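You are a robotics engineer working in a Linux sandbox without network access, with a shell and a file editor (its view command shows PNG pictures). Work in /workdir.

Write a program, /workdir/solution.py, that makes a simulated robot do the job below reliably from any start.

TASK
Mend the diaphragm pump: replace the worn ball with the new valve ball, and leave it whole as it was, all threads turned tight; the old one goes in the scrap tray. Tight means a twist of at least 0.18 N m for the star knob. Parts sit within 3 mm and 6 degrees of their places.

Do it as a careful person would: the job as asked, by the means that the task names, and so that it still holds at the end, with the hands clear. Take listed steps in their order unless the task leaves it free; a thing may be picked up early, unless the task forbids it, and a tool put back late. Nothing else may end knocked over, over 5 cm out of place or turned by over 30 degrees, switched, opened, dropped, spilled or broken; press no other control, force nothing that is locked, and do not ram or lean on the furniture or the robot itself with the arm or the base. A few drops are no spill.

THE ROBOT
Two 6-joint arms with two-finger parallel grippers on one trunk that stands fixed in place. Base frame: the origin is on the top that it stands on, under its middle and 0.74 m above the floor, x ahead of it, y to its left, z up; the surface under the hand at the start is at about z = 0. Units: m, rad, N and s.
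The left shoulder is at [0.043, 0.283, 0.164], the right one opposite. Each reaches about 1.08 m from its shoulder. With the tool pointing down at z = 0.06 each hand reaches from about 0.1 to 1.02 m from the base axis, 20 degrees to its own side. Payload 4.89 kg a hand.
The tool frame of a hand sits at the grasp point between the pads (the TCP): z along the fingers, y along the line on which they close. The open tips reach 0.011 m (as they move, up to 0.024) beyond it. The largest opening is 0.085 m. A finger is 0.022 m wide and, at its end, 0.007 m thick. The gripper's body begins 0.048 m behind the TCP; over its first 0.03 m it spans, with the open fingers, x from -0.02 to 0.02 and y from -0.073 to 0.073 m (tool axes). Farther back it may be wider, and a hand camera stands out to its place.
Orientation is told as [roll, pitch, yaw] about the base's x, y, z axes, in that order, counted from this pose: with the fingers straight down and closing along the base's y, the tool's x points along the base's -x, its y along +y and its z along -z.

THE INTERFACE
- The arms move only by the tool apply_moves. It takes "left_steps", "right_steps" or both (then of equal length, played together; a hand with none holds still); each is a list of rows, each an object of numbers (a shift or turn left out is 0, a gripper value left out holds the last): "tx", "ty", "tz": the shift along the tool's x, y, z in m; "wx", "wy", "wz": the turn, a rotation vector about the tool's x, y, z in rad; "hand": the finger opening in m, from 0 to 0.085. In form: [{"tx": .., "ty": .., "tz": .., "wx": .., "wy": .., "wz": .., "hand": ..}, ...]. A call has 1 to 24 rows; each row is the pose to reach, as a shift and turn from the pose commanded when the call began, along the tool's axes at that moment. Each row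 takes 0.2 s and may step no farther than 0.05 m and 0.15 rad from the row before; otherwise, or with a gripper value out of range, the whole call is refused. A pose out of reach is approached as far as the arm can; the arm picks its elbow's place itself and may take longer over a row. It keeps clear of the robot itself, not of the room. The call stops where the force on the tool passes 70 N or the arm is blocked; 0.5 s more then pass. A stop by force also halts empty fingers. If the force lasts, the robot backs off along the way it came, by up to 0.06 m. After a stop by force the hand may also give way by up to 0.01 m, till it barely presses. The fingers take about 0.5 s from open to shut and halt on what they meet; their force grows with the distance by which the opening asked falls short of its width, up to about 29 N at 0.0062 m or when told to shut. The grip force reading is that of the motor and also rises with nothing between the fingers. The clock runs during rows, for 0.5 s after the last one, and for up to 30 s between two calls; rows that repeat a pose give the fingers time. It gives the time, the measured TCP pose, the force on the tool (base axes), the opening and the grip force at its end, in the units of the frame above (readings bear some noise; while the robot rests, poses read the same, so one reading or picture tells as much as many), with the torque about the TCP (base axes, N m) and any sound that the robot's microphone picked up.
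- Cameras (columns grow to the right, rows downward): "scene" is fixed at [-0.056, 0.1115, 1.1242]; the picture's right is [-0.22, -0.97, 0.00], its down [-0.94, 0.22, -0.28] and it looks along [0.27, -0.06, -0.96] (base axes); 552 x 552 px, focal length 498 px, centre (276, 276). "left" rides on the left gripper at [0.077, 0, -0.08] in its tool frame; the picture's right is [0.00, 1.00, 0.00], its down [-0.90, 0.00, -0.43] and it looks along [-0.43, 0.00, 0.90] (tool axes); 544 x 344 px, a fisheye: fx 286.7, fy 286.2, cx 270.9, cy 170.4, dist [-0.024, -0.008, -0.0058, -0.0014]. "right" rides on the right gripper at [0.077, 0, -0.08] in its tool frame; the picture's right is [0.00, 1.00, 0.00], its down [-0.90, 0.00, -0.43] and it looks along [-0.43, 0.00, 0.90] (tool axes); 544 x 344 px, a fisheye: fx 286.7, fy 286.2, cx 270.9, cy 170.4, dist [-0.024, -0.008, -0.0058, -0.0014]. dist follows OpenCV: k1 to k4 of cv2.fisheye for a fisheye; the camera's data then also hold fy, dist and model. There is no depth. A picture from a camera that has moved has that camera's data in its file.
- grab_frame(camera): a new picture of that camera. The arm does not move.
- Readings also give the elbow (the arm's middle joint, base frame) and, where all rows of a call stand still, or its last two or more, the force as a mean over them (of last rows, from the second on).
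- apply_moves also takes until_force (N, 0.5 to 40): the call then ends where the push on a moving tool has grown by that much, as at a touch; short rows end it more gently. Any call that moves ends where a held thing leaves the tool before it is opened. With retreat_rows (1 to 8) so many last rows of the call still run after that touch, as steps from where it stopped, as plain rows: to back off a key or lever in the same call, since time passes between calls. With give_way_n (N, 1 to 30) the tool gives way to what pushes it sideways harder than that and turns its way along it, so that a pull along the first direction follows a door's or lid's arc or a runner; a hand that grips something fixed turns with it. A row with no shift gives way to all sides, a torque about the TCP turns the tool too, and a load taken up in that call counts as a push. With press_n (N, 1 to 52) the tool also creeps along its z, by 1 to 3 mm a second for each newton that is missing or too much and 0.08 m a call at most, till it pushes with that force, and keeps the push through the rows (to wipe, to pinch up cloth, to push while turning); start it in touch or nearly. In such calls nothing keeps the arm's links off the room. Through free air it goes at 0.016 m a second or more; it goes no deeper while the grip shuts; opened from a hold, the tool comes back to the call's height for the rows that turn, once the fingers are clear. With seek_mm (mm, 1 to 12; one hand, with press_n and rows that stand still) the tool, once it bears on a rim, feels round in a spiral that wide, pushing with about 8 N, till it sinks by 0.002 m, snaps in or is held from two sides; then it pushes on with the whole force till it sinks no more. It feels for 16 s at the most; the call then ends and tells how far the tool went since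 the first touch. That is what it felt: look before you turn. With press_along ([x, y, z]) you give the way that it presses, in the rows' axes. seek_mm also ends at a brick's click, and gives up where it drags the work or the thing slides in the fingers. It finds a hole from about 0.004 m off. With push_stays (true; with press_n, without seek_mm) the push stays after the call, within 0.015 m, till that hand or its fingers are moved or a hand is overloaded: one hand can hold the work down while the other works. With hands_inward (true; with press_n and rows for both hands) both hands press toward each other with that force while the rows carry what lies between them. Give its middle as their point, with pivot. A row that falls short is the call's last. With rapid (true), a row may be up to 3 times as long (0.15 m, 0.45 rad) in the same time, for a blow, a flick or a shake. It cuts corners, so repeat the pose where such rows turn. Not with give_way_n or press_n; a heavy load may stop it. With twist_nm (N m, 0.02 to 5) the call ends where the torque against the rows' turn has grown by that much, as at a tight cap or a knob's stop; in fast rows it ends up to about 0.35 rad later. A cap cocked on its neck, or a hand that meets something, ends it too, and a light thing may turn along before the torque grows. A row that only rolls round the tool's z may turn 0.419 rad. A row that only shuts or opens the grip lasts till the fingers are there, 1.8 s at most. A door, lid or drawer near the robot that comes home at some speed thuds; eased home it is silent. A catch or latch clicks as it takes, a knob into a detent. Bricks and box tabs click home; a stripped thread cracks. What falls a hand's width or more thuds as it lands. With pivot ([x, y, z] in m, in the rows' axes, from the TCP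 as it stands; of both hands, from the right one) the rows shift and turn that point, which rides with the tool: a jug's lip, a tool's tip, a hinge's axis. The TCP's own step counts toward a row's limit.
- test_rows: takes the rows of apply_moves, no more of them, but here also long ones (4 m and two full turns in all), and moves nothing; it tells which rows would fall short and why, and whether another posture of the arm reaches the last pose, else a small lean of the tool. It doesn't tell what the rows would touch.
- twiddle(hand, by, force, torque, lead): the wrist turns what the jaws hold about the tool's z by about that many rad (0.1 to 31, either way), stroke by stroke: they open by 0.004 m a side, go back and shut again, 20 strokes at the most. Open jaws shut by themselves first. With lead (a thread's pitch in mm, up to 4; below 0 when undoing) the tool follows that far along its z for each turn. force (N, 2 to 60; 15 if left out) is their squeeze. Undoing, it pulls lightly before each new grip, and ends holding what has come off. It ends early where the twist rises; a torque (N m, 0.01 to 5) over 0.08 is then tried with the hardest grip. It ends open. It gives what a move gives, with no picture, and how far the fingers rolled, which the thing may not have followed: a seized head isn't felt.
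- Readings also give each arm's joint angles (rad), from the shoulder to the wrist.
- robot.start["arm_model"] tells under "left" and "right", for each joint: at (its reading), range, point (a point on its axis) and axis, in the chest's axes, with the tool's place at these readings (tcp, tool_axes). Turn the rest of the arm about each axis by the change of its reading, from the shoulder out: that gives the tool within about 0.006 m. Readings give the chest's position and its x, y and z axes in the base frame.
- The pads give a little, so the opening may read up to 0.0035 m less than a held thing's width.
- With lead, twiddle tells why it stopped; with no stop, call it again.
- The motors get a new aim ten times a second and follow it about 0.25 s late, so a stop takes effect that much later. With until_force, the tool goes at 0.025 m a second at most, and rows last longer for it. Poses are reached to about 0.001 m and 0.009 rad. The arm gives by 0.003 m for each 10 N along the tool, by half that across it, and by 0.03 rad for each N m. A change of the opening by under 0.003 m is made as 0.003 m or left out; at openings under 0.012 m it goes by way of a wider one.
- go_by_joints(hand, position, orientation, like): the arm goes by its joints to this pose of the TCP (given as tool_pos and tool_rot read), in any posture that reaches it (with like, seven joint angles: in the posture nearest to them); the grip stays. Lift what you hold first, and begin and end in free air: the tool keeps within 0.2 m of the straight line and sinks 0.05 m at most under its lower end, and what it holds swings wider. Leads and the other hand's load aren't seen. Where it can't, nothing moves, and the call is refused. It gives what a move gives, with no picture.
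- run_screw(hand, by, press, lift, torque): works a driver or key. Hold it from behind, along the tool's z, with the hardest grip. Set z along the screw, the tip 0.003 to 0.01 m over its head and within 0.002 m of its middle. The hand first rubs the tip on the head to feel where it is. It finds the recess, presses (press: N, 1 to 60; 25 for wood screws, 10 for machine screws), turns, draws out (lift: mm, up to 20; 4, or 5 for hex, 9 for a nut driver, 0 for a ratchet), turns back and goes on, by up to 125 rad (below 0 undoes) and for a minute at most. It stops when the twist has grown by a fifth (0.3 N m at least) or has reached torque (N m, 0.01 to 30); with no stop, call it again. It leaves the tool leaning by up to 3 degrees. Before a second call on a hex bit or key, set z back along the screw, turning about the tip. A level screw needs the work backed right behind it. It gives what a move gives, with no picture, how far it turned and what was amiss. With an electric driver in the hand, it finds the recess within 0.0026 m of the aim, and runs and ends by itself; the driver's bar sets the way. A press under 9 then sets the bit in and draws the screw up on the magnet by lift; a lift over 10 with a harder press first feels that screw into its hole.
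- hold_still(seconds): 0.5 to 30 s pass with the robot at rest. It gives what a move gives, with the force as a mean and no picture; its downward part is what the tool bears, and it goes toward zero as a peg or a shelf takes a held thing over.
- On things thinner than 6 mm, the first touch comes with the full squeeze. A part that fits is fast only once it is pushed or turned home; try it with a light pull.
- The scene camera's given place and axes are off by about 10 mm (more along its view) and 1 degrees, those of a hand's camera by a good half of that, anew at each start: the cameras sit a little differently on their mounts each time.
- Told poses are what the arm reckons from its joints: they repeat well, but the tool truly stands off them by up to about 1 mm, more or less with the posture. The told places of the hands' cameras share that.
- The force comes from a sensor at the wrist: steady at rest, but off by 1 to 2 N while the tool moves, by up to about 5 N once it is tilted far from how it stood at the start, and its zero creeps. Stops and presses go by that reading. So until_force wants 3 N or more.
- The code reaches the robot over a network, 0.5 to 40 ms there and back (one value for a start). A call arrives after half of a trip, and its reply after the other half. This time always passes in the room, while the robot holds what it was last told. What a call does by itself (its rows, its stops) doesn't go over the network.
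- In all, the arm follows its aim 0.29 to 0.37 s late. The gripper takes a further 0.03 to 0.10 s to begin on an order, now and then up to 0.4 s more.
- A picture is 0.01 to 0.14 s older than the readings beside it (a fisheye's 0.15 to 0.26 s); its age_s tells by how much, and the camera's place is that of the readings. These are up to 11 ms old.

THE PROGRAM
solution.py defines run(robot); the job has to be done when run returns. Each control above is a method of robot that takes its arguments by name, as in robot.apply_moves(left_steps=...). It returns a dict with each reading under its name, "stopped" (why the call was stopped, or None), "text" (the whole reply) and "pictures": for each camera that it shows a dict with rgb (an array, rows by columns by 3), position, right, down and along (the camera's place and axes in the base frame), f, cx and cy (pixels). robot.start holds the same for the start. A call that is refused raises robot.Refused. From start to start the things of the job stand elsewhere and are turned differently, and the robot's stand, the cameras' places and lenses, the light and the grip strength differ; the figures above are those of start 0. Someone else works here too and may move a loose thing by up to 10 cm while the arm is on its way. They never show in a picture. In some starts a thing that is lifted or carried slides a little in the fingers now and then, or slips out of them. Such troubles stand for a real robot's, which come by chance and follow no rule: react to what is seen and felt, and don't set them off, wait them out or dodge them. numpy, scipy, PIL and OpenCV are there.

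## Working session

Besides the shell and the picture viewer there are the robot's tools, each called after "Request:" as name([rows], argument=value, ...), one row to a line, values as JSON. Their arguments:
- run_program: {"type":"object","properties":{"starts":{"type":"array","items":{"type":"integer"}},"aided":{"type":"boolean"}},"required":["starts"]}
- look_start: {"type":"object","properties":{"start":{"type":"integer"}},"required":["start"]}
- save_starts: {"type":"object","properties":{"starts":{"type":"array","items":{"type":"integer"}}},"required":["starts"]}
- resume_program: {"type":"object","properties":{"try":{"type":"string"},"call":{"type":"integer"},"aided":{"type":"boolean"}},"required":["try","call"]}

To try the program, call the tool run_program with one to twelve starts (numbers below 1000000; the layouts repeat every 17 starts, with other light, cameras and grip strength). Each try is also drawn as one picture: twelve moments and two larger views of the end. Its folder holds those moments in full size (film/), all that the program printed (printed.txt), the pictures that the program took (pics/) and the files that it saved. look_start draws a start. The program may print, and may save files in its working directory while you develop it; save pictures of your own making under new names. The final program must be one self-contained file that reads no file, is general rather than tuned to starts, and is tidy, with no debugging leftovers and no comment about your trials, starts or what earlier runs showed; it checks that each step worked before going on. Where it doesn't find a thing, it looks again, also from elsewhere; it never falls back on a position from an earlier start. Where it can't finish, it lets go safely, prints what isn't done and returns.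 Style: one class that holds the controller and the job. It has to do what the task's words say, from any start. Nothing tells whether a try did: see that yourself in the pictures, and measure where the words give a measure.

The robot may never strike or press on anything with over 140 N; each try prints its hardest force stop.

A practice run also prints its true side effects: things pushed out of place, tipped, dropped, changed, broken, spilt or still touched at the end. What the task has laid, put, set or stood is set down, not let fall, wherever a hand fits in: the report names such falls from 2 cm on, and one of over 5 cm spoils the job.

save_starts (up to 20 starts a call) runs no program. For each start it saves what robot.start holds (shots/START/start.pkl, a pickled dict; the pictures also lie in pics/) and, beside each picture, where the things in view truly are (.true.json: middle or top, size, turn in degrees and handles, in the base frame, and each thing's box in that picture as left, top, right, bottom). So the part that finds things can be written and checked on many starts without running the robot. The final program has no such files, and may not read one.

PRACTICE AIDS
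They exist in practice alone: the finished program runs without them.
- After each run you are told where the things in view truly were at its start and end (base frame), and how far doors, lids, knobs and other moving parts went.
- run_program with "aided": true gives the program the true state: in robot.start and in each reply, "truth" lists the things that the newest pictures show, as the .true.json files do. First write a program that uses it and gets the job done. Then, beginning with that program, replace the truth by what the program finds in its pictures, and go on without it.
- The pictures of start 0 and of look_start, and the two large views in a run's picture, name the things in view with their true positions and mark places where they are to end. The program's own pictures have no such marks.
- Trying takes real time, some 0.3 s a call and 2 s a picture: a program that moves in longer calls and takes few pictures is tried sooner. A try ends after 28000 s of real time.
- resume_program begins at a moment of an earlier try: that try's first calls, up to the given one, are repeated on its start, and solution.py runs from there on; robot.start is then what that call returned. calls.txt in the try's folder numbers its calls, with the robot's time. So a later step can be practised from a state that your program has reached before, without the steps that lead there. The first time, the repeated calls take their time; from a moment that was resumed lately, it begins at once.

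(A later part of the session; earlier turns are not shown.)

```bash
cd /workdir; sed -n 1,420p solution.py
```

```text
"""Mend the diaphragm pump: open it, swap the worn ball for the new one, close it and tighten it.

Parts are found by fitting their outlines to the hand cameras' pictures, which are first calibrated on the pump.
Hand poses are (x, y, z, yaw, tilt); places of things are 4 x 4 transforms in the base frame.
"""
import contextlib
import itertools
import time
from types import SimpleNamespace

import cv2
import numpy as np
from scipy.spatial import ConvexHull

SIDE = {'left': 1, 'right': -1}
AHEAD = {hand: np.exp(-0.42j * side) for hand, side in SIDE.items()}    # where an arm points, its base joint at zero
FLIP = np.diag([-1., 1., -1., 1.])      # hand frame (z up the wrist, camera at -x) <-> tool frame
TURN = 2 * np.pi
NOTCH = TURN / 10                       # the jaws meet a five-lobed knob alike every 36 degrees
TILTS = np.radians(range(-45, 56, 5))   # how the hand can lean close to the bench
HOVER = 0.06                            # how far the hand stands back from a part to look at it
PATIENCE = 6000                         # s of moving and of computing, after which the job is given up
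SAG = 0.28                              # the share of its lean that the manifold, lifted lying, loses by its weight
TIGHT = 0.3                             # N m; the task asks for 0.18 at least
CELL, MAP = 0.003, 481                  # maps of the bench: the side of a cell, and the cells to a side
ASIDE, FAR_ASIDE = (0.42, 0.42, 0.42, 0, 0), (-0.19, 0.667, 0.42, 2.3, 0)   # where the left hand waits

# How far a guess may be off, in m along and rad about the axes.
FLAT, LOOSE = (0.01, 0.01, 0, 0, 0, 0.3), (0.01, 0.01, 0.006, 0.15, 0.15, 0.3)
ON_STUD, PUSHED = (0.0005, 0.0005, 0.003, 0, 0, 0.3), (0.02, 0.02, 0, 0, 0, 0.3)
MOUNT_SLACK = (0.006, 0.006, 0.006, 0.012, 0.012, 0.012)

# The pump's frame lies on the bench under its middle, with y along its length.
DECK, SLEEVE_TOP, STUD_TOP, SEAT_LEVEL = 0.122, 0.156, 0.165, 0.133
STUD, SEAT, PITCH, BALL = 0.098, 0.05, 0.0015, 0.0125
PLATE, TRAY_FLOOR, REST_TOP = 0.01, 0.004, 0.012

KIND = {'pump': 'pump', 'manifold': 'manifold', 'first knob': 'knob', 'second knob': 'knob',
        'new ball': 'ball', 'worn ball': 'ball', 'sound ball': 'ball', 'tray': 'tray', 'rest': 'rest',
        'leaflet': 'leaflet', 'stand': 'stand', 'wall': 'wall', 'room for the manifold': 'manifold'}
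COLOUR = {'pump': 'solid', 'manifold': 'grey', 'first knob': 'dark', 'second knob': 'dark', 'new ball': 'white',
          'worn ball': 'brown', 'sound ball': 'white', 'tray': 'red', 'rest': 'brown', 'leaflet': 'solid'}
GOOD_FIT = {'pump': 0.6, 'manifold': 0.45, 'knob': 0.7, 'ball': 0.7, 'tray': 0.5, 'rest': 0.5, 'leaflet': 0.4}
FAIR_FIT = 0.4
KNOBS = {'first knob': 1, 'second knob': -1}
MOVABLE = ('tray', 'rest', 'manifold', *KNOBS, 'new ball', 'worn ball', 'sound ball')


# -------------------------------------------------------------------- geometry

def rigid(shift=(0, 0, 0), turn=(0, 0, 0)):
    """The transform of a shift and a rotation vector."""
    matrix = np.eye(4)
    matrix[:3, :3] = cv2.Rodrigues(np.array(turn, float))[0]
    matrix[:3, 3] = shift
    return matrix


def frame(x=0., y=0., z=0., yaw=0., tilt=0.):
    """The transform of a pose: a place, a yaw, and a tilt about the turned y axis."""
    c, s, ct, st = np.cos(yaw), np.sin(yaw), np.cos(tilt), np.sin(tilt)
    return np.array([[c * ct, -s, c * st, x], [s * ct, c, s * st, y], [-st, 0, ct, z], [0, 0, 0, 1]])


def pose_of(matrix, yaw_near=0.):
    """The inverse of frame(), with the yaw counted so that it lies within half a turn of yaw_near."""
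    yaw = np.arctan2(-matrix[0, 1], matrix[1, 1])
    yaw += TURN * np.round((yaw_near - yaw) / TURN)
    return np.r_[matrix[:3, 3], yaw, np.arctan2(-matrix[2, 0], matrix[2, 2])]


def turn_of(matrix):
    """The rotation vector of a transform."""
    return cv2.Rodrigues(np.ascontiguousarray(matrix[:3, :3]))[0].ravel()


def carry(matrix, points):
    return points @ matrix[:3, :3].T + matrix[:3, 3]


def apart(one, other):
    """The distance between two places."""
    return np.linalg.norm(one[:3, 3] - other[:3, 3])


def upright(place):
    return place[2, 2] > 0.98


def backed(pose, distance):
    """The pose drawn back along the fingers."""
    return np.r_[carry(frame(*pose), np.array([0, 0, distance])), pose[3:]]


def line(start, goal, step, turn=0.12):
    """Evenly spaced poses from start (left out) to goal."""
    change = goal - start
    count = int(np.ceil(max(np.linalg.norm(change[:3]) / step, np.linalg.norm(change[3:]) / turn) - 1e-6))
    return [start + change * (i + 1) / count for i in range(count)]


def ring(radius, z, count=16, x=0., y=0., phase=0.):
    angle = phase + np.arange(count) * TURN / count
    return np.c_[x + radius * np.cos(angle), y + radius * np.sin(angle), np.full(count, z)]


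def lathe(*profile, **ring_options):
    """The corners of a round block with this profile of (radius, z)."""
    return np.concatenate([ring(radius, z, **ring_options) for radius, z in profile])


def drum(radius, low, high, **ring_options):
    return lathe((radius, low), (radius, high), **ring_options)


def box(half_x, half_y, low, high, x=0., y=0.):
    return np.array([[x + i * half_x, y + j * half_y, z] for i in (-1, 1) for j in (-1, 1) for z in (low, high)])


def laid(points, z):
    """A round block laid down with its axis along y at the height z."""
    return points[:, [0, 2, 1]] + [0, 0, z]


def both_ends(*blocks):
    return [block * [1, end, 1] for block in blocks for end in (-1, 1)]


# Each kind of thing as convex blocks in its own frame: y runs along it, and but for a ball it stands on z = 0.
SHAPE = {
    'pump': [box(0.065, 0.125, 0, PLATE), box(0.022, 0.078, PLATE, 0.03), box(0.03, 0.034, 0.036, 0.095),
             box(0.053, 0.006, 0.04, 0.052), box(0.02, 0.07, 0.1, 0.116),
             np.concatenate(both_ends(*[drum(0.014, 0.115, DECK, x=x, y=STUD, count=12) for x in (-0.009, 0.009)])),
             *both_ends(laid(lathe((0.03, 0.034), (0.046, 0.047), (0.046, 0.057), (0.028, 0.075)), 0.066),
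                        drum(0.004, DECK, STUD_TOP, y=STUD, count=6),
                        *[drum(0.009, PLATE, 0.016, x=x, y=0.112, count=6) for x in (-0.052, 0.052)])],
    'manifold': [drum(0.0173, 0.042, 0.054, count=6, phase=TURN / 12), drum(0.0108, 0.025, 0.042, count=12),
                 laid(drum(0.01, -SEAT, SEAT, count=12), 0.0225),
                 *both_ends(drum(0.012, 0, 0.034, y=STUD), box(0.008, 0.015, 0.001, 0.014, y=0.078),
                            lathe((0.0212, 0), (0.0212, 0.031), (0.0185, 0.035), y=SEAT))],
    'knob': [drum(0.0085, 0, 0.0124, count=10), drum(0.0133, 0.0124, 0.022, count=10),
             *[carry(frame(yaw=2 * k * NOTCH), np.r_[drum(0.0044, 0.0124, 0.022, x=0.0126, count=12),
                                                     box(0.001, 0.008, 0.0124, 0.022, x=0.008)]) for k in range(5)]],
    'ball': [1.01 * BALL * lathe(*[(np.cos(a), np.sin(a)) for a in np.linspace(-1.5, 1.5, 11)], count=20)],
    'tray': [box(0.045, 0.065, 0, TRAY_FLOOR), *both_ends(box(0.045, 0.0025, 0, 0.028, y=0.0625)),
             box(0.0025, 0.065, 0, 0.028, x=0.0425), box(0.0025, 0.065, 0, 0.028, x=-0.0425)],
    'rest': [box(0.022, 0.075, 0, REST_TOP)],
    'leaflet': [box(0.0965, 0.21, 0, 0.003),
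                np.r_[box(0.002, 0.21, 0, 0.001, x=-0.0945), box(0.002, 0.21, 0.264, 0.265, x=0.045)],
                np.r_[box(0.09, 0.14, 0, 0.001), box(0.002, 0.14, 0.2, 0.201, x=0.015)]],
    'stand': [drum(0.052, 0, 0.09, count=12), box(0.087, 0.032, 0.08, 0.115, x=-0.015),
              np.r_[box(0.025, 0.025, 0.1, 0.101), box(0.025, 0.025, 0.6, 0.601, x=-0.17)],
              *both_ends(drum(0.08, 0, 0.12, x=0.06, y=0.42, count=8))],
    'wall': [box(0.1, 1, 0, 1.5, x=0.09), box(0.06, 1, 0, 0.12, x=-0.06)],     # with what is stored along it
}
BULK = {**SHAPE, 'knob': [drum(0.018, 0, 0.022, count=10)], 'ball': [drum(0.013, -BALL, BALL, count=8)],
        'leaflet': [np.concatenate(SHAPE['leaflet'])]}
MIDDLE = {kind: np.concatenate(blocks).mean(axis=0) * [0, 0, 1] for kind, blocks in SHAPE.items()}
PLANES = {kind: [np.unique(np.round(ConvexHull(block).equations, 5), axis=0) for block in blocks]
          for kind, blocks in BULK.items()}

# The ways that a thing can lie on the bench, as (tilt, the yaws to try it at), in degrees.
RESTS = {'knob': [(0, (0, 24, 48)), (180, (0, 24, 48)), *[(tilt, range(0, 360, 30)) for tilt in (50, -58, -90)]],
         'manifold': [(0, (0,)), (50, (0, 180)), (90, (0, 180)), (130, (0, 180)), (180, (0,))],
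         'leaflet': [(0, (0, 180))]}

# How a part is held. Its holds are frames with y along the line of the jaws, for when it stands and when it lies;
# they come to be `depth` beyond the TCP. Where those are out of reach, the jaws close at one of the `rough` yaws on or
# near its `middle`, or else on one of its `ends` to drag it. They open to `opening` round the part, and read within
# `widths` on it when it sits straight.
GRIP = {
    'knob': SimpleNamespace(standing=[frame(z=0.017, yaw=2 * k * NOTCH) for k in range(5)],
                            lying=[frame(z=0.017, yaw=2 * k * NOTCH) @ frame(x=0.004) for k in range(5)],
                            rough=range(0, 180, 15), middle=(0, 0, 0.014), ends=[],
                            depth=0.012, opening=0.047, widths=(0.029, 0.038), symmetry=10),
    'manifold': SimpleNamespace(standing=[frame(z=0.044, yaw=TURN / 4)], lying=[frame(x=0.004, z=0.051)],
                                rough=[90], middle=(0, 0, 0.033),
                                ends=[(0, y, 0.017) for y in (-SEAT, SEAT, -STUD, STUD)],
                                depth=0.012, opening=0.056, widths=(0.026, 0.037), symmetry=2),
    'ball': SimpleNamespace(standing=[frame(yaw=k * TURN / 48) for k in range(24)], lying=[],
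                            rough=range(0, 180, 15), middle=(0, 0, 0), ends=[],
                            depth=0.018, opening=0.039, widths=(0.018, 0.028), symmetry=24),
}


def lowest(kind, place):
    return min(carry(place, block)[:, 2].min() for block in SHAPE[kind])


def resting(kind):
    """The ways that a thing can lie on the bench, as places with its middle over the origin."""
    turns = [frame(yaw=np.radians(yaw), tilt=np.radians(tilt))
             for tilt, yaws in RESTS.get(kind, [(0, (0,))]) for yaw in yaws]
    return [rigid([*-carry(turn, MIDDLE[kind])[:2], -lowest(kind, turn)]) @ turn for turn in turns]


def footprint(kind, place, size):
    """A map of size x size cells, centred on the origin, that marks what lies under the thing."""
    marks = np.zeros((size, size), np.uint8)
    for block in SHAPE[kind]:
        cells = carry(place, block)[:, 1::-1] / CELL + size // 2
        cv2.fillConvexPoly(marks, cv2.convexHull(np.round(cells).astype(np.int32)), 1)
    return marks


def fingertip(opening):
    return -np.interp(opening, [0.025, 0.05, 0.085], [0.024, 0.021, 0.011])


def finger_blocks(opening):
    half, tip = opening / 2, fingertip(opening)
    return both_ends(box(0.011, 0.004, tip, tip + 0.04, y=half + 0.004),
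                     np.r_[box(0.02, 0.016, tip + 0.04, tip + 0.041, y=half + 0.017),
                           box(0.02, 0.035, 0.07, 0.071, y=0.04)])


def hand_spheres(opening):
    """Spheres (x, y, z, radius) in the hand frame that outline the gripper and its camera."""
    half, tip = opening / 2, fingertip(opening)
    edge = np.array([[0.011, half, tip], [0.011, half + 0.007, tip], [0.011, half + 0.009, 0],
                     [0.02, half + 0.033, 0.02], [0.02, 0.07, 0.06], [0.02, 0.067, 0.08]])
    edge = np.concatenate([edge[:1]] + [np.linspace(a, b, 4)[1:] for a, b in zip(edge, edge[1:])])
    skin = np.concatenate([edge * [i, j, 1] for i in (-1, 0, 1) for j in (-1, 1)] + [ring(0.038, 0.085, 8)])
    bodies = [[0, 0, z, 0.04] for z in (0.115, 0.15, 0.19)] + [[x, 0, 0.096, 0.023] for x in (-0.08, -0.065, 0.037)]
    return np.r_[np.c_[skin, np.zeros(len(skin))], bodies]


def placed(spheres, poses):
    """The hand's spheres at all these poses."""
    return np.concatenate([np.c_[carry(frame(*pose), spheres[:, :3]), spheres[:, 3]] for pose in poses])


def gap(spheres, obstacles):
    """The least distance between the spheres and the obstacles; -1 if a sphere dips into the bench."""
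    planes, firsts = obstacles
    if (spheres[:, 2] - spheres[:, 3]).min() < -0.001:
        return -1.
    outside = np.maximum.reduceat(planes[:, :3] @ spheres[:, :3].T + planes[:, 3:], firsts)
    return (outside - spheres[:, 3]).min()


# -------------------------------------------------------------------- pictures

def ramp(values, low, high):
    return np.clip((values - low) / (high - low), 0, 1)


def tones(rgb):
    """For each pixel the logarithms of its warmth (red over blue), tint (purple over green) and lightness."""
    log = np.log(cv2.GaussianBlur(rgb.astype(np.float32), (0, 0), 0.9) + 8)
    return log @ np.array([[1, 0, -1], [0.5, -1, 0.5], [1 / 3, 1 / 3, 1 / 3]], np.float32).T


def colour_maps(tone):
    """How much each pixel shows of each colour, given its tones counted from the bench's; solid is all but bench."""
    warm, tint, light = np.moveaxis(tone, -1, 0)
    solid = np.maximum(ramp(tint, 0.008, 0.048), ramp(np.abs(warm), 0.1, 0.3))
    bench_near = cv2.dilate(np.exp(light) * (1 - solid), np.ones((7, 7))) + 1e-3
    solid = np.maximum(solid, ramp(np.exp(light) / bench_near, 0.9, 0.2))
    red = ramp(tint, 0.2, 0.38)
    grey = solid * ramp(np.abs(warm), 0.35, 0.2) * (1 - red)
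    return {'solid': solid, 'grey': grey, 'white': grey * ramp(light, -0.8, -0.25), 'red': red,
            'dark': solid * ramp(light, 0, -0.6) * (1 - red), 'brown': ramp(warm, 0.2, 0.45) * (1 - red),
            'brass': ramp(warm + 0.4 * light, 0.1, 0.3) * (1 - red), 'shade': ramp(light, 0.8, -2.2)}


def masked(view, pixels):
    """The view with NaN in its colour maps at these pixels."""
    maps = {colour: np.where(pixels, np.nan, shares).astype(np.float32) for colour, shares in view.maps.items()}
    return SimpleNamespace(**{**vars(view), 'maps': maps})


def lens(view, points):
    """The pixels at which points, given in the camera's axes, appear."""
    radius = np.hypot(points[..., 0], points[..., 1]) + 1e-9
    angle = np.minimum(np.arctan2(radius, points[..., 2]), 1.4)
    bent = angle * np.polyval(np.r_[view.dist[::-1], 1], angle ** 2)
    return (points[..., :2] * (bent / radius)[..., None] * view.focal + view.centre).astype(np.float32)


def sample(image, pixels):
    """The image at a table of pixels; NaN outside it."""
    return cv2.remap(image, pixels, None, cv2.INTER_LINEAR, borderValue=(np.nan,) * 4)


def mean_seen(values, axis=None):
    """The mean over what isn't NaN; 0 where all is."""
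    return np.nansum(values, axis=axis) / np.maximum((~np.isnan(values)).sum(axis=axis), 1)


def rim(block, spacing=0.01):
    """Points along the outline of a convex block, given in the camera's axes, and the outward directions there."""
    flat = block[:, :2] / np.maximum(block[:, 2:], 0.01)
    corners = block[cv2.convexHull(flat.astype(np.float32), returnPoints=False)[:, 0]]
    sides = np.roll(corners, -1, 0) - corners
    outward = np.cross(sides, corners)
    size = np.linalg.norm(outward, axis=1) + 1e-12
    run = np.r_[0, np.cumsum(size / (corners ** 2).sum(axis=1))]
    stations = np.linspace(0, run[-1], 3 + int(run[-1] / spacing), endpoint=False)
    side, share = np.divmod(np.interp(stations, run, np.arange(len(run))), 1)
    side = side.astype(int)
    return corners[side] + sides[side] * share[:, None], (outward / size[:, None])[side]


def silhouette(view, rims):
    marks = np.zeros(view.size, np.float32)
    for points, _ in rims:
        cv2.fillPoly(marks, [np.round(lens(view, points) * 8).astype(np.int32)], 1, shift=3)
    return marks


def edges(view, blocks, colour, reach):
    """Search the picture up to reach pixels across the outline of blocks that are given in the camera's axes.

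    For each visible point of the outline this gives the point, its outward direction in pixels a metre, how many
    pixels farther out the best edge lies, that edge's strength, and how solid and how coloured it is just inside.
    Last comes the share of the outline that lies in the picture.
    """
    rims = [rim(block) for block in blocks]
    points, outward = map(np.concatenate, zip(*rims))
    pixel = np.linalg.norm(points, axis=1, keepdims=True) / view.focal[0]
    middle = reach + 3
    steps = np.arange(-middle, middle + 1)
    across = lens(view, points[:, None] + (outward * pixel)[:, None] * steps[:, None])
    solid, coloured, shade = profiles = np.array([sample(view.maps[key], across) for key in ('solid', colour, 'shade')])
    visible = sample(silhouette(view, rims), across[:, middle + 2:middle + 4]).max(axis=1) < 0.3
    visible &= ~np.isnan(solid[:, middle - 3:middle + 4]).any(axis=1)
    of_solid, of_colour, of_shade = np.nan_to_num(
        profiles[..., :-4] + profiles[..., 1:-3] - profiles[..., 3:-1] - profiles[..., 4:]) / 2.4
    before_other_things = 0.5 * np.tanh(15 * np.abs(of_shade)) * np.nan_to_num(solid[:, 4:])
    drop = np.max([of_solid, of_colour, (of_solid + of_colour) * 0.6, before_other_things], axis=0)
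    best = (drop[:, 1:-1] - 0.3 * np.abs(steps[3:-3]) / reach).argmax(axis=1) + 1
    before, peak, after = (drop[np.arange(len(best)), best + k] for k in (-1, 0, 1))
    miss = best - reach - 1 + np.clip((after - before) / np.maximum(2 * (2 * peak - before - after), 1e-3), -1, 1)
    found = points, outward / pixel, miss, peak * (peak > 0.25), solid[:, middle - 3], coloured[:, middle - 3]
    return *(values[visible] for values in found), np.mean(~np.isnan(solid[:, middle]))


class PumpMender:
    """Holds the arms' controller, the eyes and the job."""

    def __init__(self, robot):
        self.robot = robot
        self.now, self.began = robot.start, time.process_time()
        self.arms = {hand: {key: np.array(value, float) for key, value in robot.start['arm_model'][hand].items()}
                     for hand in SIDE}
        self.aim = {hand: self.measured(hand) for hand in SIDE}      # what the arm was last told, as a transform
        self.at = {hand: self.measured_pose(hand) for hand in SIDE}  # the same as a pose
        self.hand = 'right'                                          # the hand at work; the other one waits aside
        self.trail = []                                              # the poses from which it has set out so far
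        self.cramped = False                                         # whether the other one has to wait far aside
        self.held = None                                             # the name of what it holds
        self.in_hand = np.eye(4)                                     # where that sits, in the hand frame
        self.fallen = None                                           # a part that slipped out and wasn't taken up yet
        self.balked = []                                             # poses at which the jaws did not get a part
        self.vouched = np.eye(4)                                     # a place that two searches have agreed on
        self.hitches = 0                                             # how often an arm was stopped on its way
        self.where = {'stand': np.eye(4)}                            # the places of all known things
        self.pump_for = {}                                           # the pump's place as each arm reckons it
        self.mount = {hand: np.eye(4) for hand in SIDE}              # corrections to the cameras' told places
        self.bench_tone = {}                                         # the bench's colour in each camera
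        self.bench = self.bare = np.zeros((MAP, MAP), np.uint8)      # maps of the bench, and of where it is bare
        self.shunned = np.zeros((MAP, MAP), np.uint8)                # a map of where it proved bad to put a part

    # ---------------------------------------------------------------- readings and rows

    def call(self, control, **arguments):
        """Use one of the robot's controls; give the reason why it didn't run to its end, or None."""
        self.now = getattr(self.robot, control)(**arguments)
        return self.now['stopped'] or ('out of reach' if 'hand out of reach' in self.now['text'] else None)

    def mind_the_time(self):
        if self.now['clock'] + time.process_time() - self.began > PATIENCE:
            raise RuntimeError('it takes too long')

    def read(self, name, hand=None):
        return np.array(self.now[f'{hand or self.hand}_{name}'], float)

    def measured(self, hand):
        roll, pitch, yaw = self.read('tool_rot', hand)
        return frame(*self.read('tool_pos', hand), yaw, pitch) @ rigid(turn=(roll, 0, 0))

    def measured_pose(self, hand):
        joints = self.read('joint angles', hand)
        return pose_of(self.measured(hand), SIDE[hand] * (joints[6] - joints[0]))

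    def holds(self, name):
        least, most = GRIP[KIND[name]].widths
        return least < self.read('gripper_width') < most

    def book(self, pose, aim=None, free=False):
        """Book the pose that a move was sent to, and raise InterruptedError if the held part has slipped out.

        The readings correct the booking in free air, and replace it when they are far from it.
        """
        aim = frame(*pose) if aim is None else aim
        miss = np.linalg.inv(aim) @ self.measured(self.hand)
        if np.linalg.norm(miss[:3, 3]) > 0.004 or np.linalg.norm(turn_of(miss)) > 0.03:
            pose, aim = self.measured_pose(self.hand), aim @ miss
        elif free:
            aim = aim @ rigid(miss[:3, 3] * 0.75, turn_of(miss) * 0.3)
        self.at[self.hand], self.aim[self.hand] = np.array(pose), aim
        if self.held and self.read('gripper_width') < 0.006:
            raise InterruptedError(f'the {self.held} slipped out')

    def rows(self, poses):
        start = np.linalg.inv(self.aim[self.hand] @ FLIP)
        steps = [start @ frame(*pose) @ FLIP for pose in poses]
        return [dict(zip(('tx', 'ty', 'tz', 'wx', 'wy', 'wz'), map(float, np.r_[step[:3, 3], turn_of(step)])))
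                for step in steps]

    def send(self, rows, **limits):
        return self.call('apply_moves', **{self.hand + '_steps': rows}, **limits)

    def follow(self, poses, free=True):
        """Run through the poses; tell whether the hand got to the last one."""
        for first in range(0, len(poses), 20):
            batch = poses[first:first + 20]
            rows = self.rows(batch)
            parts = min(5, 1 + int(np.linalg.norm([rows[0][key] for key in ('wx', 'wy', 'wz')]) / 0.14))
```

```bash
cd /workdir; sed -n 420,900p solution.py
```

```text
            parts = min(5, 1 + int(np.linalg.norm([rows[0][key] for key in ('wx', 'wy', 'wz')]) / 0.14))
            lead_in = [{key: value * part / parts for key, value in rows[0].items()} for part in range(1, parts)]
            stopped = self.send(lead_in + rows)
            self.book(batch[-1], free=free and not stopped)
            if np.linalg.norm(self.at[self.hand] - batch[-1]) > (0.005 if stopped else 0.04):
                return False
        return True

    def slide(self, goal, step=0.012, free=True):
        return self.follow(line(self.at[self.hand], goal, step) or [goal], free)

    def settle(self, goal):
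        """Go to a near pose and trim out what the joints' friction leaves of a sideways miss."""
        for _ in range(3):
            self.slide(goal)
            if np.linalg.norm(self.read('tool_pos')[:2] - goal[:2]) < 0.0006:
                break

    def feel(self, goal, force=3, step=0.0015):
        """Go straight toward goal until something is touched; give the way that was left, or None without a touch."""
        start = self.at[self.hand]
        poses = line(start, goal, step)
        for first in range(0, len(poses), 24):
            batch = poses[first:first + 24]
            if self.send(self.rows(batch), until_force=force):
                way = goal[:3] - start[:3]
                share = (self.read('tool_pos') - start[:3]) @ way / (way @ way)
                self.book(start + (goal - start) * share)
                return (1 - share) * np.linalg.norm(way)
            self.book(batch[-1])
        return None

    def spin(self, angle, lead=0., **limits):
        """Roll the hand about its fingers (clockwise from above is positive), following a thread of pitch lead."""
        count = max(1, int(np.ceil(abs(angle) / 0.41)))
        turns = angle * np.arange(1, count + 1) / count
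        stopped = self.send([{'wz': float(a), 'tz': float(a * lead / TURN)} for a in turns], **limits)
        if stopped or 'press_n' in limits:
            now = self.measured_pose(self.hand)
            angle, sink = self.at[self.hand][3] - now[3], self.at[self.hand][2] - now[2]
        else:
            sink = angle * lead / TURN
        self.book(self.at[self.hand] - [0, 0, sink, angle, 0], self.aim[self.hand] @ frame(z=-sink, yaw=-angle),
                  free=not (lead or limits or stopped))
        return stopped

    def jaws(self, opening):
        self.send([{'hand': float(opening)}])

    # ---------------------------------------------------------------- planning

    def ray(self, pose):
        """Where a pose lies from the working arm's base, as a complex number that is real straight ahead of the arm."""
        return complex(*(pose[:2] - self.arms[self.hand]['point'][0][:2])) / AHEAD[self.hand]

    def posture(self, pose, joints=None):
        """Joint angles and joint places that put the hand at pose, or None where the arm can't."""
        arm, goal = self.arms[self.hand], frame(*pose) @ FLIP
        chest = np.array(self.robot.start['chest position'])
        joints = np.r_[-SIDE[self.hand] * np.angle(self.ray(pose)), arm['at'][1:]] if joints is None else joints.copy()
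        joints[6] = joints[0] + SIDE[self.hand] * pose[3]
        for _ in range(25):
            chain, points, axes = rigid(chest), [], []
            for point, axis, angle in zip(arm['point'], arm['axis'], joints - arm['at']):
                points.append(carry(chain, point))
                axes.append(chain[:3, :3] @ axis)
                link = rigid(turn=axis * angle)
                link[:3, 3] = point - link[:3, :3] @ point
                chain = chain @ link
            tcp = carry(chain, arm['tcp'])
            miss = np.r_[goal[:3, 3] - tcp, turn_of(goal[:3, :3] @ (chain[:3, :3] @ arm['tool_axes'].T).T)]
            if np.linalg.norm(miss) < 0.002:
                low, high = arm['range'].T
                inside = (joints > low + 0.05) & (joints < high - 0.05) | (low == high)
                return (joints, np.array(points)) if inside.all() else None
            jacobian = np.r_[np.cross(axes, tcp - np.array(points)).T, np.transpose(axes)]
            change = jacobian.T @ np.linalg.solve(jacobian @ jacobian.T + 1e-5 * np.eye(6), miss)
            joints += change * min(1, 0.5 / np.abs(change).max())
        return None

    def from_base(self, hand, points):
        """How far points lie from the axis of this arm's base."""
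        return np.linalg.norm(points[..., :2] - self.arms[hand]['point'][0][:2], axis=-1)

    def obstacles(self, without=None):
        """The planes of all known things' blocks, and the index of each block's first plane."""
        blocks = [planes @ np.linalg.inv(place) for name, place in self.where.items()
                  if name not in (self.held, without) for planes in PLANES[KIND[name]]]
        return np.concatenate(blocks), np.cumsum([0] + [len(planes) for planes in blocks[:-1]])

    def arm_fits(self, poses, obstacles):
        """Whether the arm can take these poses with its elbow, forearm and wrist clear of all things."""
        joints = None
        for pose in poses:
            posture = self.posture(pose, joints)
            if posture is None:
                return False
            joints, points = posture
            bends = np.r_[[points[3] + points[1] - points[0]], points[3:6], [backed(pose, 0.242)[:3]]]
            links = np.concatenate([np.linspace(a, b, 5) for a, b in zip(bends, bends[1:])])
            if gap(np.c_[links, np.full(len(links), 0.06)], obstacles) < 0.005:
                return False
        return True

    def routes(self, goal, margin=0.015):
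        """The corner poses of clear ways to goal: back along the fingers, across by a point between, and in again.

        The hand changes level at that point, so that a load goes as low as it can. It keeps the margin from all
        things, or as much of it as a tight spot at either end allows.
        """
        start, obstacles = self.at[self.hand], self.obstacles()
        spheres = hand_spheres(float(self.read('gripper_width')))
        if self.held:
            load = carry(self.in_hand, np.concatenate(BULK[KIND[self.held]])[::3])
            spheres = np.r_[spheres, np.c_[load, np.zeros(len(load))]]

        def room_at(*poses):
            return gap(placed(spheres, poses), obstacles)

        def clear(a, b):
            return room_at(a, *self.leg(a, b, 0.015)) >= margin

        def levels(end):
            stops = [backed(end, back) for back in np.arange(0, 0.5, 0.0125)]
            rooms = [room_at(stop) for stop in stops if stop[2] < max(0.47, end[2] + 0.001)]
            least = min(margin, rooms[0] - 0.002, max(0, min(rooms[:5]) - 0.002))
            rooms = list(itertools.takewhile(lambda room: room >= least, rooms))
            return stops[:len(rooms):2], max(rooms[:20:2])

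        def crossing(stops, via, floor):
            legs = ([stop, np.r_[via[:2], stop[2], via[3:]]] for stop in stops if stop[2] >= floor)
            return next((leg for leg in legs if clear(*leg)), None)

        def effort(way):
            corners = np.array([start] + way)[:, :3]
            return np.linalg.norm(np.diff(corners, axis=0), axis=1) @ (1 + (3 if self.held else -0.5) * corners[1:, 2])

        if room_at(goal) < 0:
            return
        (rise, room_there), (descent, room_back) = levels(start), levels(goal)
        margin = np.clip(min(room_there, room_back) - 0.002, 0.003, margin)
        bow = [start] + self.leg(start, np.r_[goal[:2], start[2], goal[3:]], 0.01)
        for radius, floor in itertools.product((0, 0.08, 0.16), (0, 0.3)):
            ways = []
            for share, detour in itertools.product((0, 0.25, 0.5, 0.75, 1) if radius == 0 else (0.5,),
                                                   ring(radius, 0, 8 if radius else 1)):
                via = bow[round(share * (len(bow) - 1))] + np.r_[detour, 0, 0]
                there, back = crossing(rise, via, floor), crossing(descent, via, floor)
                if there and back and clear(there[1], back[1]):
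                    ways.append(there + back[::-1] + [goal])
            yield from (way for way in sorted(ways, key=effort) if self.arm_fits(self.along(way, 0.05, 0.4), obstacles))

    def leg(self, start, goal, step, turn=0.12):
        """Poses from start (left out) to goal: in a bow round the arm's base if they are level, else straight."""
        if abs(goal[2] - start[2]) > 1e-6:
            return line(start, goal, step, turn)
        base, rays = complex(*self.arms[self.hand]['point'][0][:2]), (self.ray(start), self.ray(goal))
        reach = max(map(abs, rays))
        ends = [np.r_[abs(ray), reach * np.angle(ray), pose[2:]] for ray, pose in zip(rays, (start, goal))]
        polar = line(*ends, step, turn)
        spots = [base + AHEAD[self.hand] * pose[0] * np.exp(1j * pose[1] / reach) for pose in polar]
        return [np.r_[spot.real, spot.imag, pose[2:]] for spot, pose in zip(spots, polar)]

    def along(self, way, step, turn=0.12):
        return [pose for a, b in zip([self.at[self.hand]] + way, way) for pose in self.leg(a, b, step, turn)]

    def shortfall(self, way):
        """Ask the robot whether its arm can go this way, clear of the robot itself; give its objection, or None."""
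        rows, keys = self.rows(self.along(way, 0.2, 0.8)[-24:] or way), ('wx', 'wy', 'wz')
        for before, row in zip(rows, rows[1:]):     # count the turn on past half a turn
            last, turn = np.array([before[key] for key in keys]), np.array([row[key] for key in keys])
            other = turn * (1 - TURN / max(np.linalg.norm(turn), 1e-9))
            if np.linalg.norm(other - last) < np.linalg.norm(turn - last):
                row.update(zip(keys, map(float, other)))
        text = self.robot.test_rows(**{self.hand + '_steps': rows})['text']
        return text if 'fall short' in text else None

    def venture(self, poses):
        """Follow the poses; where the arm doesn't get through, come back the same way."""
        passed = [self.at[self.hand]] + poses
        if self.follow(poses):
            return True
        self.hitches += 1
        reached = np.argmin(np.linalg.norm((passed - self.at[self.hand]) * [1, 1, 1, 0.1, 0.1], axis=1))
        self.follow(self.along(passed[:max(reached, 1)][::-1], 0.04))
        if self.hitches > 6:
            raise RuntimeError('the arms keep being stopped on their way')
        return False

    def travel(self, goal, then=()):
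        """Go to goal by a clear way, if the poses then can be reached from there; tell whether that worked."""
        if self.posture(goal) is None:
            return False
        near = np.linalg.norm(goal - self.at[self.hand]) < 0.015
        for way in [[goal]] if near else itertools.islice(self.routes(goal), 30):
            objection = self.shortfall(way + list(then))
            if not objection:
                self.trail.append(self.at[self.hand])
                return self.venture(self.along(way, 0.015 if self.held else 0.04))
            if 'no clear posture' in objection:
                break
        return False

    def withdraw(self):
        """Bring the working hand up and aside, out of the other's way; if need be, by the poses that it came by."""
        near, far = np.multiply([ASIDE, FAR_ASIDE], [1, SIDE[self.hand], 1, SIDE[self.hand], 1])
        earlier = iter(self.trail[::-1])
        while not (self.cramped and self.travel(far) or self.travel(near)):
            if not any(map(self.travel, earlier)):
                raise RuntimeError(f'the {self.hand} hand finds no way aside')
        self.trail = []

    def use(self, hand):
        """Make this hand the working one, and take the pump to be where its arm reckons it."""
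        if hand != self.hand:
            self.withdraw()
            self.hand = hand
            if hand in self.pump_for:
                self.move_pump(self.pump_for[hand])

    def move_pump(self, place):
        shift = place @ np.linalg.inv(self.where['pump'])
        for name in [name for name in self.where if name == 'pump' or self.on_top(name)]:
            self.where[name] = shift @ self.where[name]

    def on_pump(self, y, z):
        return self.where['pump'] @ frame(y=y, z=z)

    def on_top(self, name):
        return self.where[name][2, 3] > DECK - 0.02

    def taken(self, name, place):
        """Whether another thing that could pass for this one is known to be at the place."""
        kind = KIND[name]
        alike = ('ball', 'knob') if kind == 'ball' else (kind,)
        return any(np.linalg.norm(carry(known, MIDDLE[KIND[other]]) - carry(place, MIDDLE[kind])) < 0.02
                   for other, known in self.where.items() if other != name and KIND[other] in alike)

    def hands_for(self, *places):
        """The hands that may work at these places: the one that holds something, else both, the nearer one first."""
        if self.held:
            return [self.hand]
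        middle = np.mean([place[1, 3] for place in places])
        return sorted(SIDE, key=lambda hand: -SIDE[hand] * middle - 0.005 * (hand == self.hand))

    def workable(self, name, options):
        """Of (cost, pose) options for the hand at a part, poses that are clear and differ enough, the best first."""
        spheres = hand_spheres(GRIP[KIND[name]].opening)
        obstacles, with_part = self.obstacles(without=name), self.obstacles()
        options = sorted(options, key=lambda option: option[0])
        offered = [] if self.held else list(self.balked)
        for first in range(0, len(options), 400):
            ranked = []
            for cost, pose in options[first:first + 400]:
                swept = placed(spheres, [backed(pose, back) for back in np.linspace(0, HOVER, 4)])
                room = min(gap(swept, obstacles), np.sign(gap(swept, with_part)))
                cost += max(0, 0.28 - self.from_base(self.hand, backed(pose, 0.242))) - min(room, 0.025)
                ranked += [(cost + 0.001 * abs(yaw - self.at[self.hand][3]), np.r_[pose[:3], yaw, pose[4]])
                           for yaw in (pose[3] + np.pi) % TURN + np.array([-3, -1, 1]) * np.pi
                           if room > 0.002 and abs(yaw) < 4.5]
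            for _, pose in sorted(ranked, key=lambda option: option[0]):
                if all((np.abs(pose - other) > [0.01, 0.01, 0.01, 0.35, 0.15]).any() for other in offered):
                    if self.arm_fits([pose, backed(pose, HOVER)], obstacles):
                        offered.append(pose)
                        yield pose

    def hover(self, name, options, hands, height=HOVER):
        """Bring the first hand that can over the best of options(); give its working pose, or None."""
        opening = GRIP[KIND[name]].opening
        for hand in hands:
            self.use(hand)
            if not self.held and abs(self.read('gripper_width') - opening) > 0.003:
                self.jaws(opening)
            for pose in itertools.islice(self.workable(name, options()), 60):
                if self.travel(backed(pose, height), then=[backed(pose, -0.006)]):
                    return pose
        return None

    # ---------------------------------------------------------------- seeing

    def look(self):
        """A view from the working hand: its camera, and colour maps that are NaN where they tell nothing."""
        self.mind_the_time()
        self.call('hold_still', seconds=0.5)
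        picture = self.robot.grab_frame(camera=self.hand)['pictures'][self.hand]
        left, _, right = np.linalg.svd(np.transpose([picture['right'], picture['down'], picture['along']]))
        view = SimpleNamespace(hand=self.hand, eye=rigid(picture['position']), size=picture['rgb'].shape[:2],
                               focal=np.array([picture['f'], picture['fy']]), dist=np.array(picture['dist']),
                               centre=np.array([picture['cx'], picture['cy']]))
        view.eye[:3, :3] = left @ right
        tone = tones(picture['rgb'])
        view.maps = colour_maps(tone - self.tone_of_bench(view, tone))
        return masked(view, self.hidden(view))

    def covered(self, view, blocks):
        """The pixels that these blocks cover."""
        return silhouette(view, [rim(carry(self.to_camera(view), block)) for block in blocks]) > 0

    def hidden(self, view):
        """The pixels that tell nothing: the lens's border, and the fingers with their load."""
        blocks = finger_blocks(float(self.read('gripper_width')))
        if self.held:
            blocks += [carry(self.in_hand, block) for block in BULK[KIND[self.held]]]
        marks = self.covered(view, [carry(self.measured(self.hand), block) for block in blocks])
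        marks = cv2.dilate(marks.astype(np.uint8), np.ones((11, 11))) > 0
        from_centre = np.linalg.norm(np.moveaxis(np.indices(view.size), 0, -1) - view.centre[::-1], axis=-1)
        return marks | (from_centre > view.focal[0])

    def past_leaflet(self, view):
        """The view without the leaflet, whose drawings could pass for the parts."""
        if 'leaflet' not in self.where:
            return view
        leaflet = self.covered(view, [carry(self.where['leaflet'], block) for block in SHAPE['leaflet']])
        in_front = self.covered(view, [carry(self.where['pump'], box(0.025, 0.12, DECK, 0.18))])
        return masked(view, leaflet & ~in_front)

    def follow_leaflet(self, views):
        """Book the leaflet anew if the views show that it has been pushed."""
        place = self.where['leaflet']
        fits = [self.fit(views, 'leaflet', place @ frame(x=x), PUSHED, (20, 12, 6, 3, 2)) for x in (0, 0.03, 0.06)]
        best = max(fits, key=lambda fit: fit.quality)
        if best.quality >= GOOD_FIT['leaflet'] and apart(best.place, place) > 0.008:
            self.where['leaflet'] = best.place
            self.bare |= footprint('leaflet', place, MAP) & self.bench

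    def tone_of_bench(self, view, tone):
        """The bench's tones in a picture. A camera's first picture tells them by the greener half of what is below."""
        if view.hand not in self.bench_tone:
            below = np.array([ring(radius, 0, 60, *view.eye[:2, 3]) for radius in np.arange(0.02, 0.3, 0.01)])
            pixels = sample(tone, lens(view, carry(self.to_camera(view), below))).reshape(-1, 3)
            self.bench_tone[view.hand] = np.median(pixels[pixels[:, 1] < np.nanpercentile(pixels[:, 1], 40)], axis=0)
        bench, pixels = self.bench_tone[view.hand], tone[::4, ::4].reshape(-1, 3)
        pixels = pixels[pixels[:, 2] > np.median(pixels[:, 2]) - 0.3]
        for _ in range(3):
            alike = (np.abs(pixels - bench)[:, :2] < [0.06, 0.02]).all(axis=1)
            if alike.sum() > 200:
                bench = np.median(pixels[alike], axis=0)
        return bench

    def to_camera(self, view, mount=None):
        return np.linalg.inv(view.eye @ (mount or self.mount)[view.hand])

    def probe(self, views, colour, points):
        """How much of the colour each view shows at a table of points; NaN where it doesn't see them."""
        return np.array([sample(view.maps[colour], lens(view, carry(self.to_camera(view), points))) for view in views])

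    def plan(self, views, colour, z):
        """The views redrawn as maps of the level z."""
        x, y = (np.indices((MAP, MAP)) - MAP // 2) * CELL
        return self.probe(views, colour, np.dstack([x, y, np.full_like(x, z)]))

    def map_bench(self, views):
        """Mark where any view shows bare bench; the bench as a whole is the hull of its largest bare stretch."""
        bare = (np.fmin.reduce(self.plan(views, 'solid', 0)) < 0.25).astype(np.uint8)
        self.bare = cv2.morphologyEx(bare, cv2.MORPH_OPEN, np.ones((3, 3)))
        stretches, _ = cv2.findContours(cv2.morphologyEx(bare, cv2.MORPH_OPEN, np.ones((13, 13))),
                                        cv2.RETR_EXTERNAL, cv2.CHAIN_APPROX_SIMPLE)
        if not stretches:
            raise RuntimeError('the cameras do not show the bench')
        self.bench = cv2.fillConvexPoly(np.zeros_like(bare), cv2.convexHull(max(stretches, key=cv2.contourArea)), 1)
        self.bare &= self.bench

    def place_wall(self):
        """The wall rises from that long side of the bench which is farther from the pump."""
        corners = cv2.boxPoints(cv2.minAreaRect(((np.argwhere(self.bench) - MAP // 2) * CELL).astype(np.float32)))
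        centre, middles = corners.mean(axis=0), (corners + np.roll(corners, 1, axis=0)) / 2
        long_sides = sorted(middles, key=lambda middle: np.linalg.norm(middle - centre))[:2]
        back = max(long_sides, key=lambda middle: np.linalg.norm(middle - self.where['pump'][:2, 3]))
        self.where['wall'] = frame(*back, 0, np.arctan2(*(back - centre)[::-1]))
        self.bench = self.bench_without('wall')

    def bench_without(self, *names):
        """The map of the bench, less what these things stand on."""
        ground = self.bench.copy()
        for name in self.where.keys() & names:
            ground &= ~footprint(KIND[name], self.where[name], MAP)
        return ground

    def scan(self, views, name, colour, ground, level=0.):
        """Likely places of a thing on a map of its ground: where its footprint has the colour and stands out."""
        kind = KIND[name]
        small = kind in ('ball', 'knob')
        solid = self.plan(views, 'solid', level + 0.012)
        evidence = np.fmin.reduce(solid) * mean_seen(self.plan(views, colour, level + 0.012), axis=0)
        trust = ground * ramp((~np.isnan(solid)).sum(axis=0), 0, 3 if small else 1)     # by the number of views
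        seen = trust > 0
        if not seen.any():
            return []
        evidence = np.where(seen, evidence, np.median(evidence[seen])).astype(np.float32)
        size = 2 * int(np.abs(np.concatenate(SHAPE[kind])[:, :2]).max() * 1.3 / CELL) + 13
        yaws = [0.] if small else np.radians(np.arange(-90, 90, 5))
        scores = []
        for yaw in yaws:
            inside = footprint(kind, frame(yaw=yaw), size)
            around = cv2.dilate(inside, None, iterations=5) - cv2.dilate(inside, None, iterations=2)
            scores.append(cv2.filter2D(evidence, -1, inside / inside.sum() - around / around.sum()))
        best, turn = np.max(scores, axis=0) * trust, np.argmax(scores, axis=0)
        spots = []
        while best.max() > (0.05 if level else 0.12) and len(spots) < (2 if level else 6):
            row, column = np.unravel_index(best.argmax(), best.shape)
            cv2.circle(best, (int(column), int(row)), max(8, size // 8), 0, -1)
            spot = frame((row - MAP // 2) * CELL, (column - MAP // 2) * CELL, level, yaws[turn[row, column]])
            if not self.taken(name, spot):
                spots.append(spot)
        return spots

    def past(self, views, names):
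        """The views without what these things' upright parts cover of them."""
        blocks = [carry(self.where[name], block) for name in names if name in self.where
                  for block in SHAPE[KIND[name]] if block[:, 2].max() > PLATE]
        return [masked(view, self.covered(view, blocks)) for view in views]

    def guesses(self, views, name):
        """Where a thing may lie, each with the views to try it on: on the bench first, then on top of other things."""
        kind, colour = KIND[name], COLOUR[name]
        if kind not in GRIP:
            yield from ((views, spot) for spot in self.scan(views, name, colour, self.bench))
            return
        low = self.past(views, {'stand', 'pump', 'manifold'} - {name})
        widen = cv2.MORPH_DILATE if kind == 'ball' else cv2.MORPH_CLOSE
        ground = cv2.morphologyEx(self.bare, widen, None, iterations=5) & self.bench_without('pump', 'leaflet')
        spots = self.scan(self.past(low, ['tray']), name, colour if kind == 'ball' else 'solid', ground)
        for other, level in ('pump', PLATE), ('tray', TRAY_FLOOR), ('rest', REST_TOP):
            for tone in (('brown', 'shade') if kind == 'knob' else (colour,)) * (other in self.where):
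                spots += self.scan(low, name, tone, footprint(other, self.where[other], MAP), level)
        yield from ((low, spot) for spot in spots)
        on_deck = {'ball': itertools.product((-0.011, 0.011), np.linspace(-0.1, 0.1, 17)),
                   'manifold': [(-0.018, 0), (0.018, 0)]}.get(kind, [])
        yield from ((views, self.where['pump'] @ frame(x, y, DECK)) for x, y in on_deck)

    def fit(self, views, name, place, slack, reaches=(10, 6, 3, 2)):
        """Move a thing's outline onto the edges in the views; give the fit's quality, the place and the mounts.

        slack is how far the place may be off, along and about the base's axes. The closed pump, being large and
        fixed, also serves to correct the cameras' mounts.
        """
        blocks, mount = SHAPE[KIND[name]], dict(self.mount)
        slack = np.r_[slack, np.tile(MOUNT_SLACK, 2) * (name == 'pump')]
        if name == 'pump':
            blocks = blocks + [block + [0, 0, DECK] for block in SHAPE['manifold']]
        if KIND[name] == 'ball':
            slack[3:6] = 0
        moved = np.zeros(18)
        for reach in reaches:
            equations, matched, missing = [], [], [0]
            for view in views:
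                to_camera = self.to_camera(view, mount)
                points, outward, miss, strength, solid, coloured, in_picture = edges(
                    view, [carry(to_camera @ place, block) for block in blocks], COLOUR[name], reach)
                arms = points - carry(to_camera, place[:3, 3])
                of_place = np.c_[outward @ to_camera[:3, :3], np.cross(arms, outward) @ to_camera[:3, :3]]
                of_mount = [-np.c_[outward, np.cross(points, outward)] * (hand == view.hand) for hand in SIDE]
                equations.append(np.c_[np.hstack([of_place, *of_mount]) * slack, miss, strength])
                if len(miss) > 10:
                    matched.append(np.mean((np.abs(miss) < 1.5) * ramp(strength, 0.2, 0.5))
                                   * ramp(coloured.mean(), 0.05, 0.25) * min(1, in_picture / 0.7))
                    missing.append(np.mean(solid < 0.3))
            equations, step = np.concatenate(equations), np.zeros(18)
            rows, miss, strength = equations[:, :18], equations[:, 18], equations[:, 19]
            for _ in range(4):
                weighted = rows.T * strength / (1 + ((miss - rows @ step) / (0.3 * reach)) ** 2) / 4
                step = np.linalg.solve(weighted @ rows + np.eye(18), weighted @ miss - moved)
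            moved += step
            shift, turn, *of_mounts = np.split(step * slack, [3, 6, 12])
            place = rigid(place[:3, 3] + shift, turn) @ rigid(-place[:3, 3]) @ place
            mount = {hand: mount[hand] @ rigid(change[:3], change[3:]) for hand, change in zip(SIDE, of_mounts)}
        counted = max(min(2, len(views)), len(views) // 3)
        quality = sum(sorted(matched)[-counted:]) / counted - max(missing)
        if name in KNOBS:
            quality -= 0.5 * self.miscoloured(views, place)
        return SimpleNamespace(quality=quality, place=place, mount=mount)

    def miscoloured(self, views, place):
        """How far the views belie that a knob at this place shows a brass neck and a black star."""
        on_neck, on_star = [], []
        for view in views:
            blocks = [carry(place, block) for block in SHAPE['knob']]
            neck, star = self.covered(view, blocks[:1]), self.covered(view, blocks[1:])
            from_above = carry(np.linalg.inv(place), view.eye[:3, 3])[2] > 0
            on_neck.append(1 - view.maps['brass'][neck & ~(star & from_above)])
            on_star.append(np.maximum(view.maps['brass'], view.maps['red'])[star & (from_above | ~neck)])
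```

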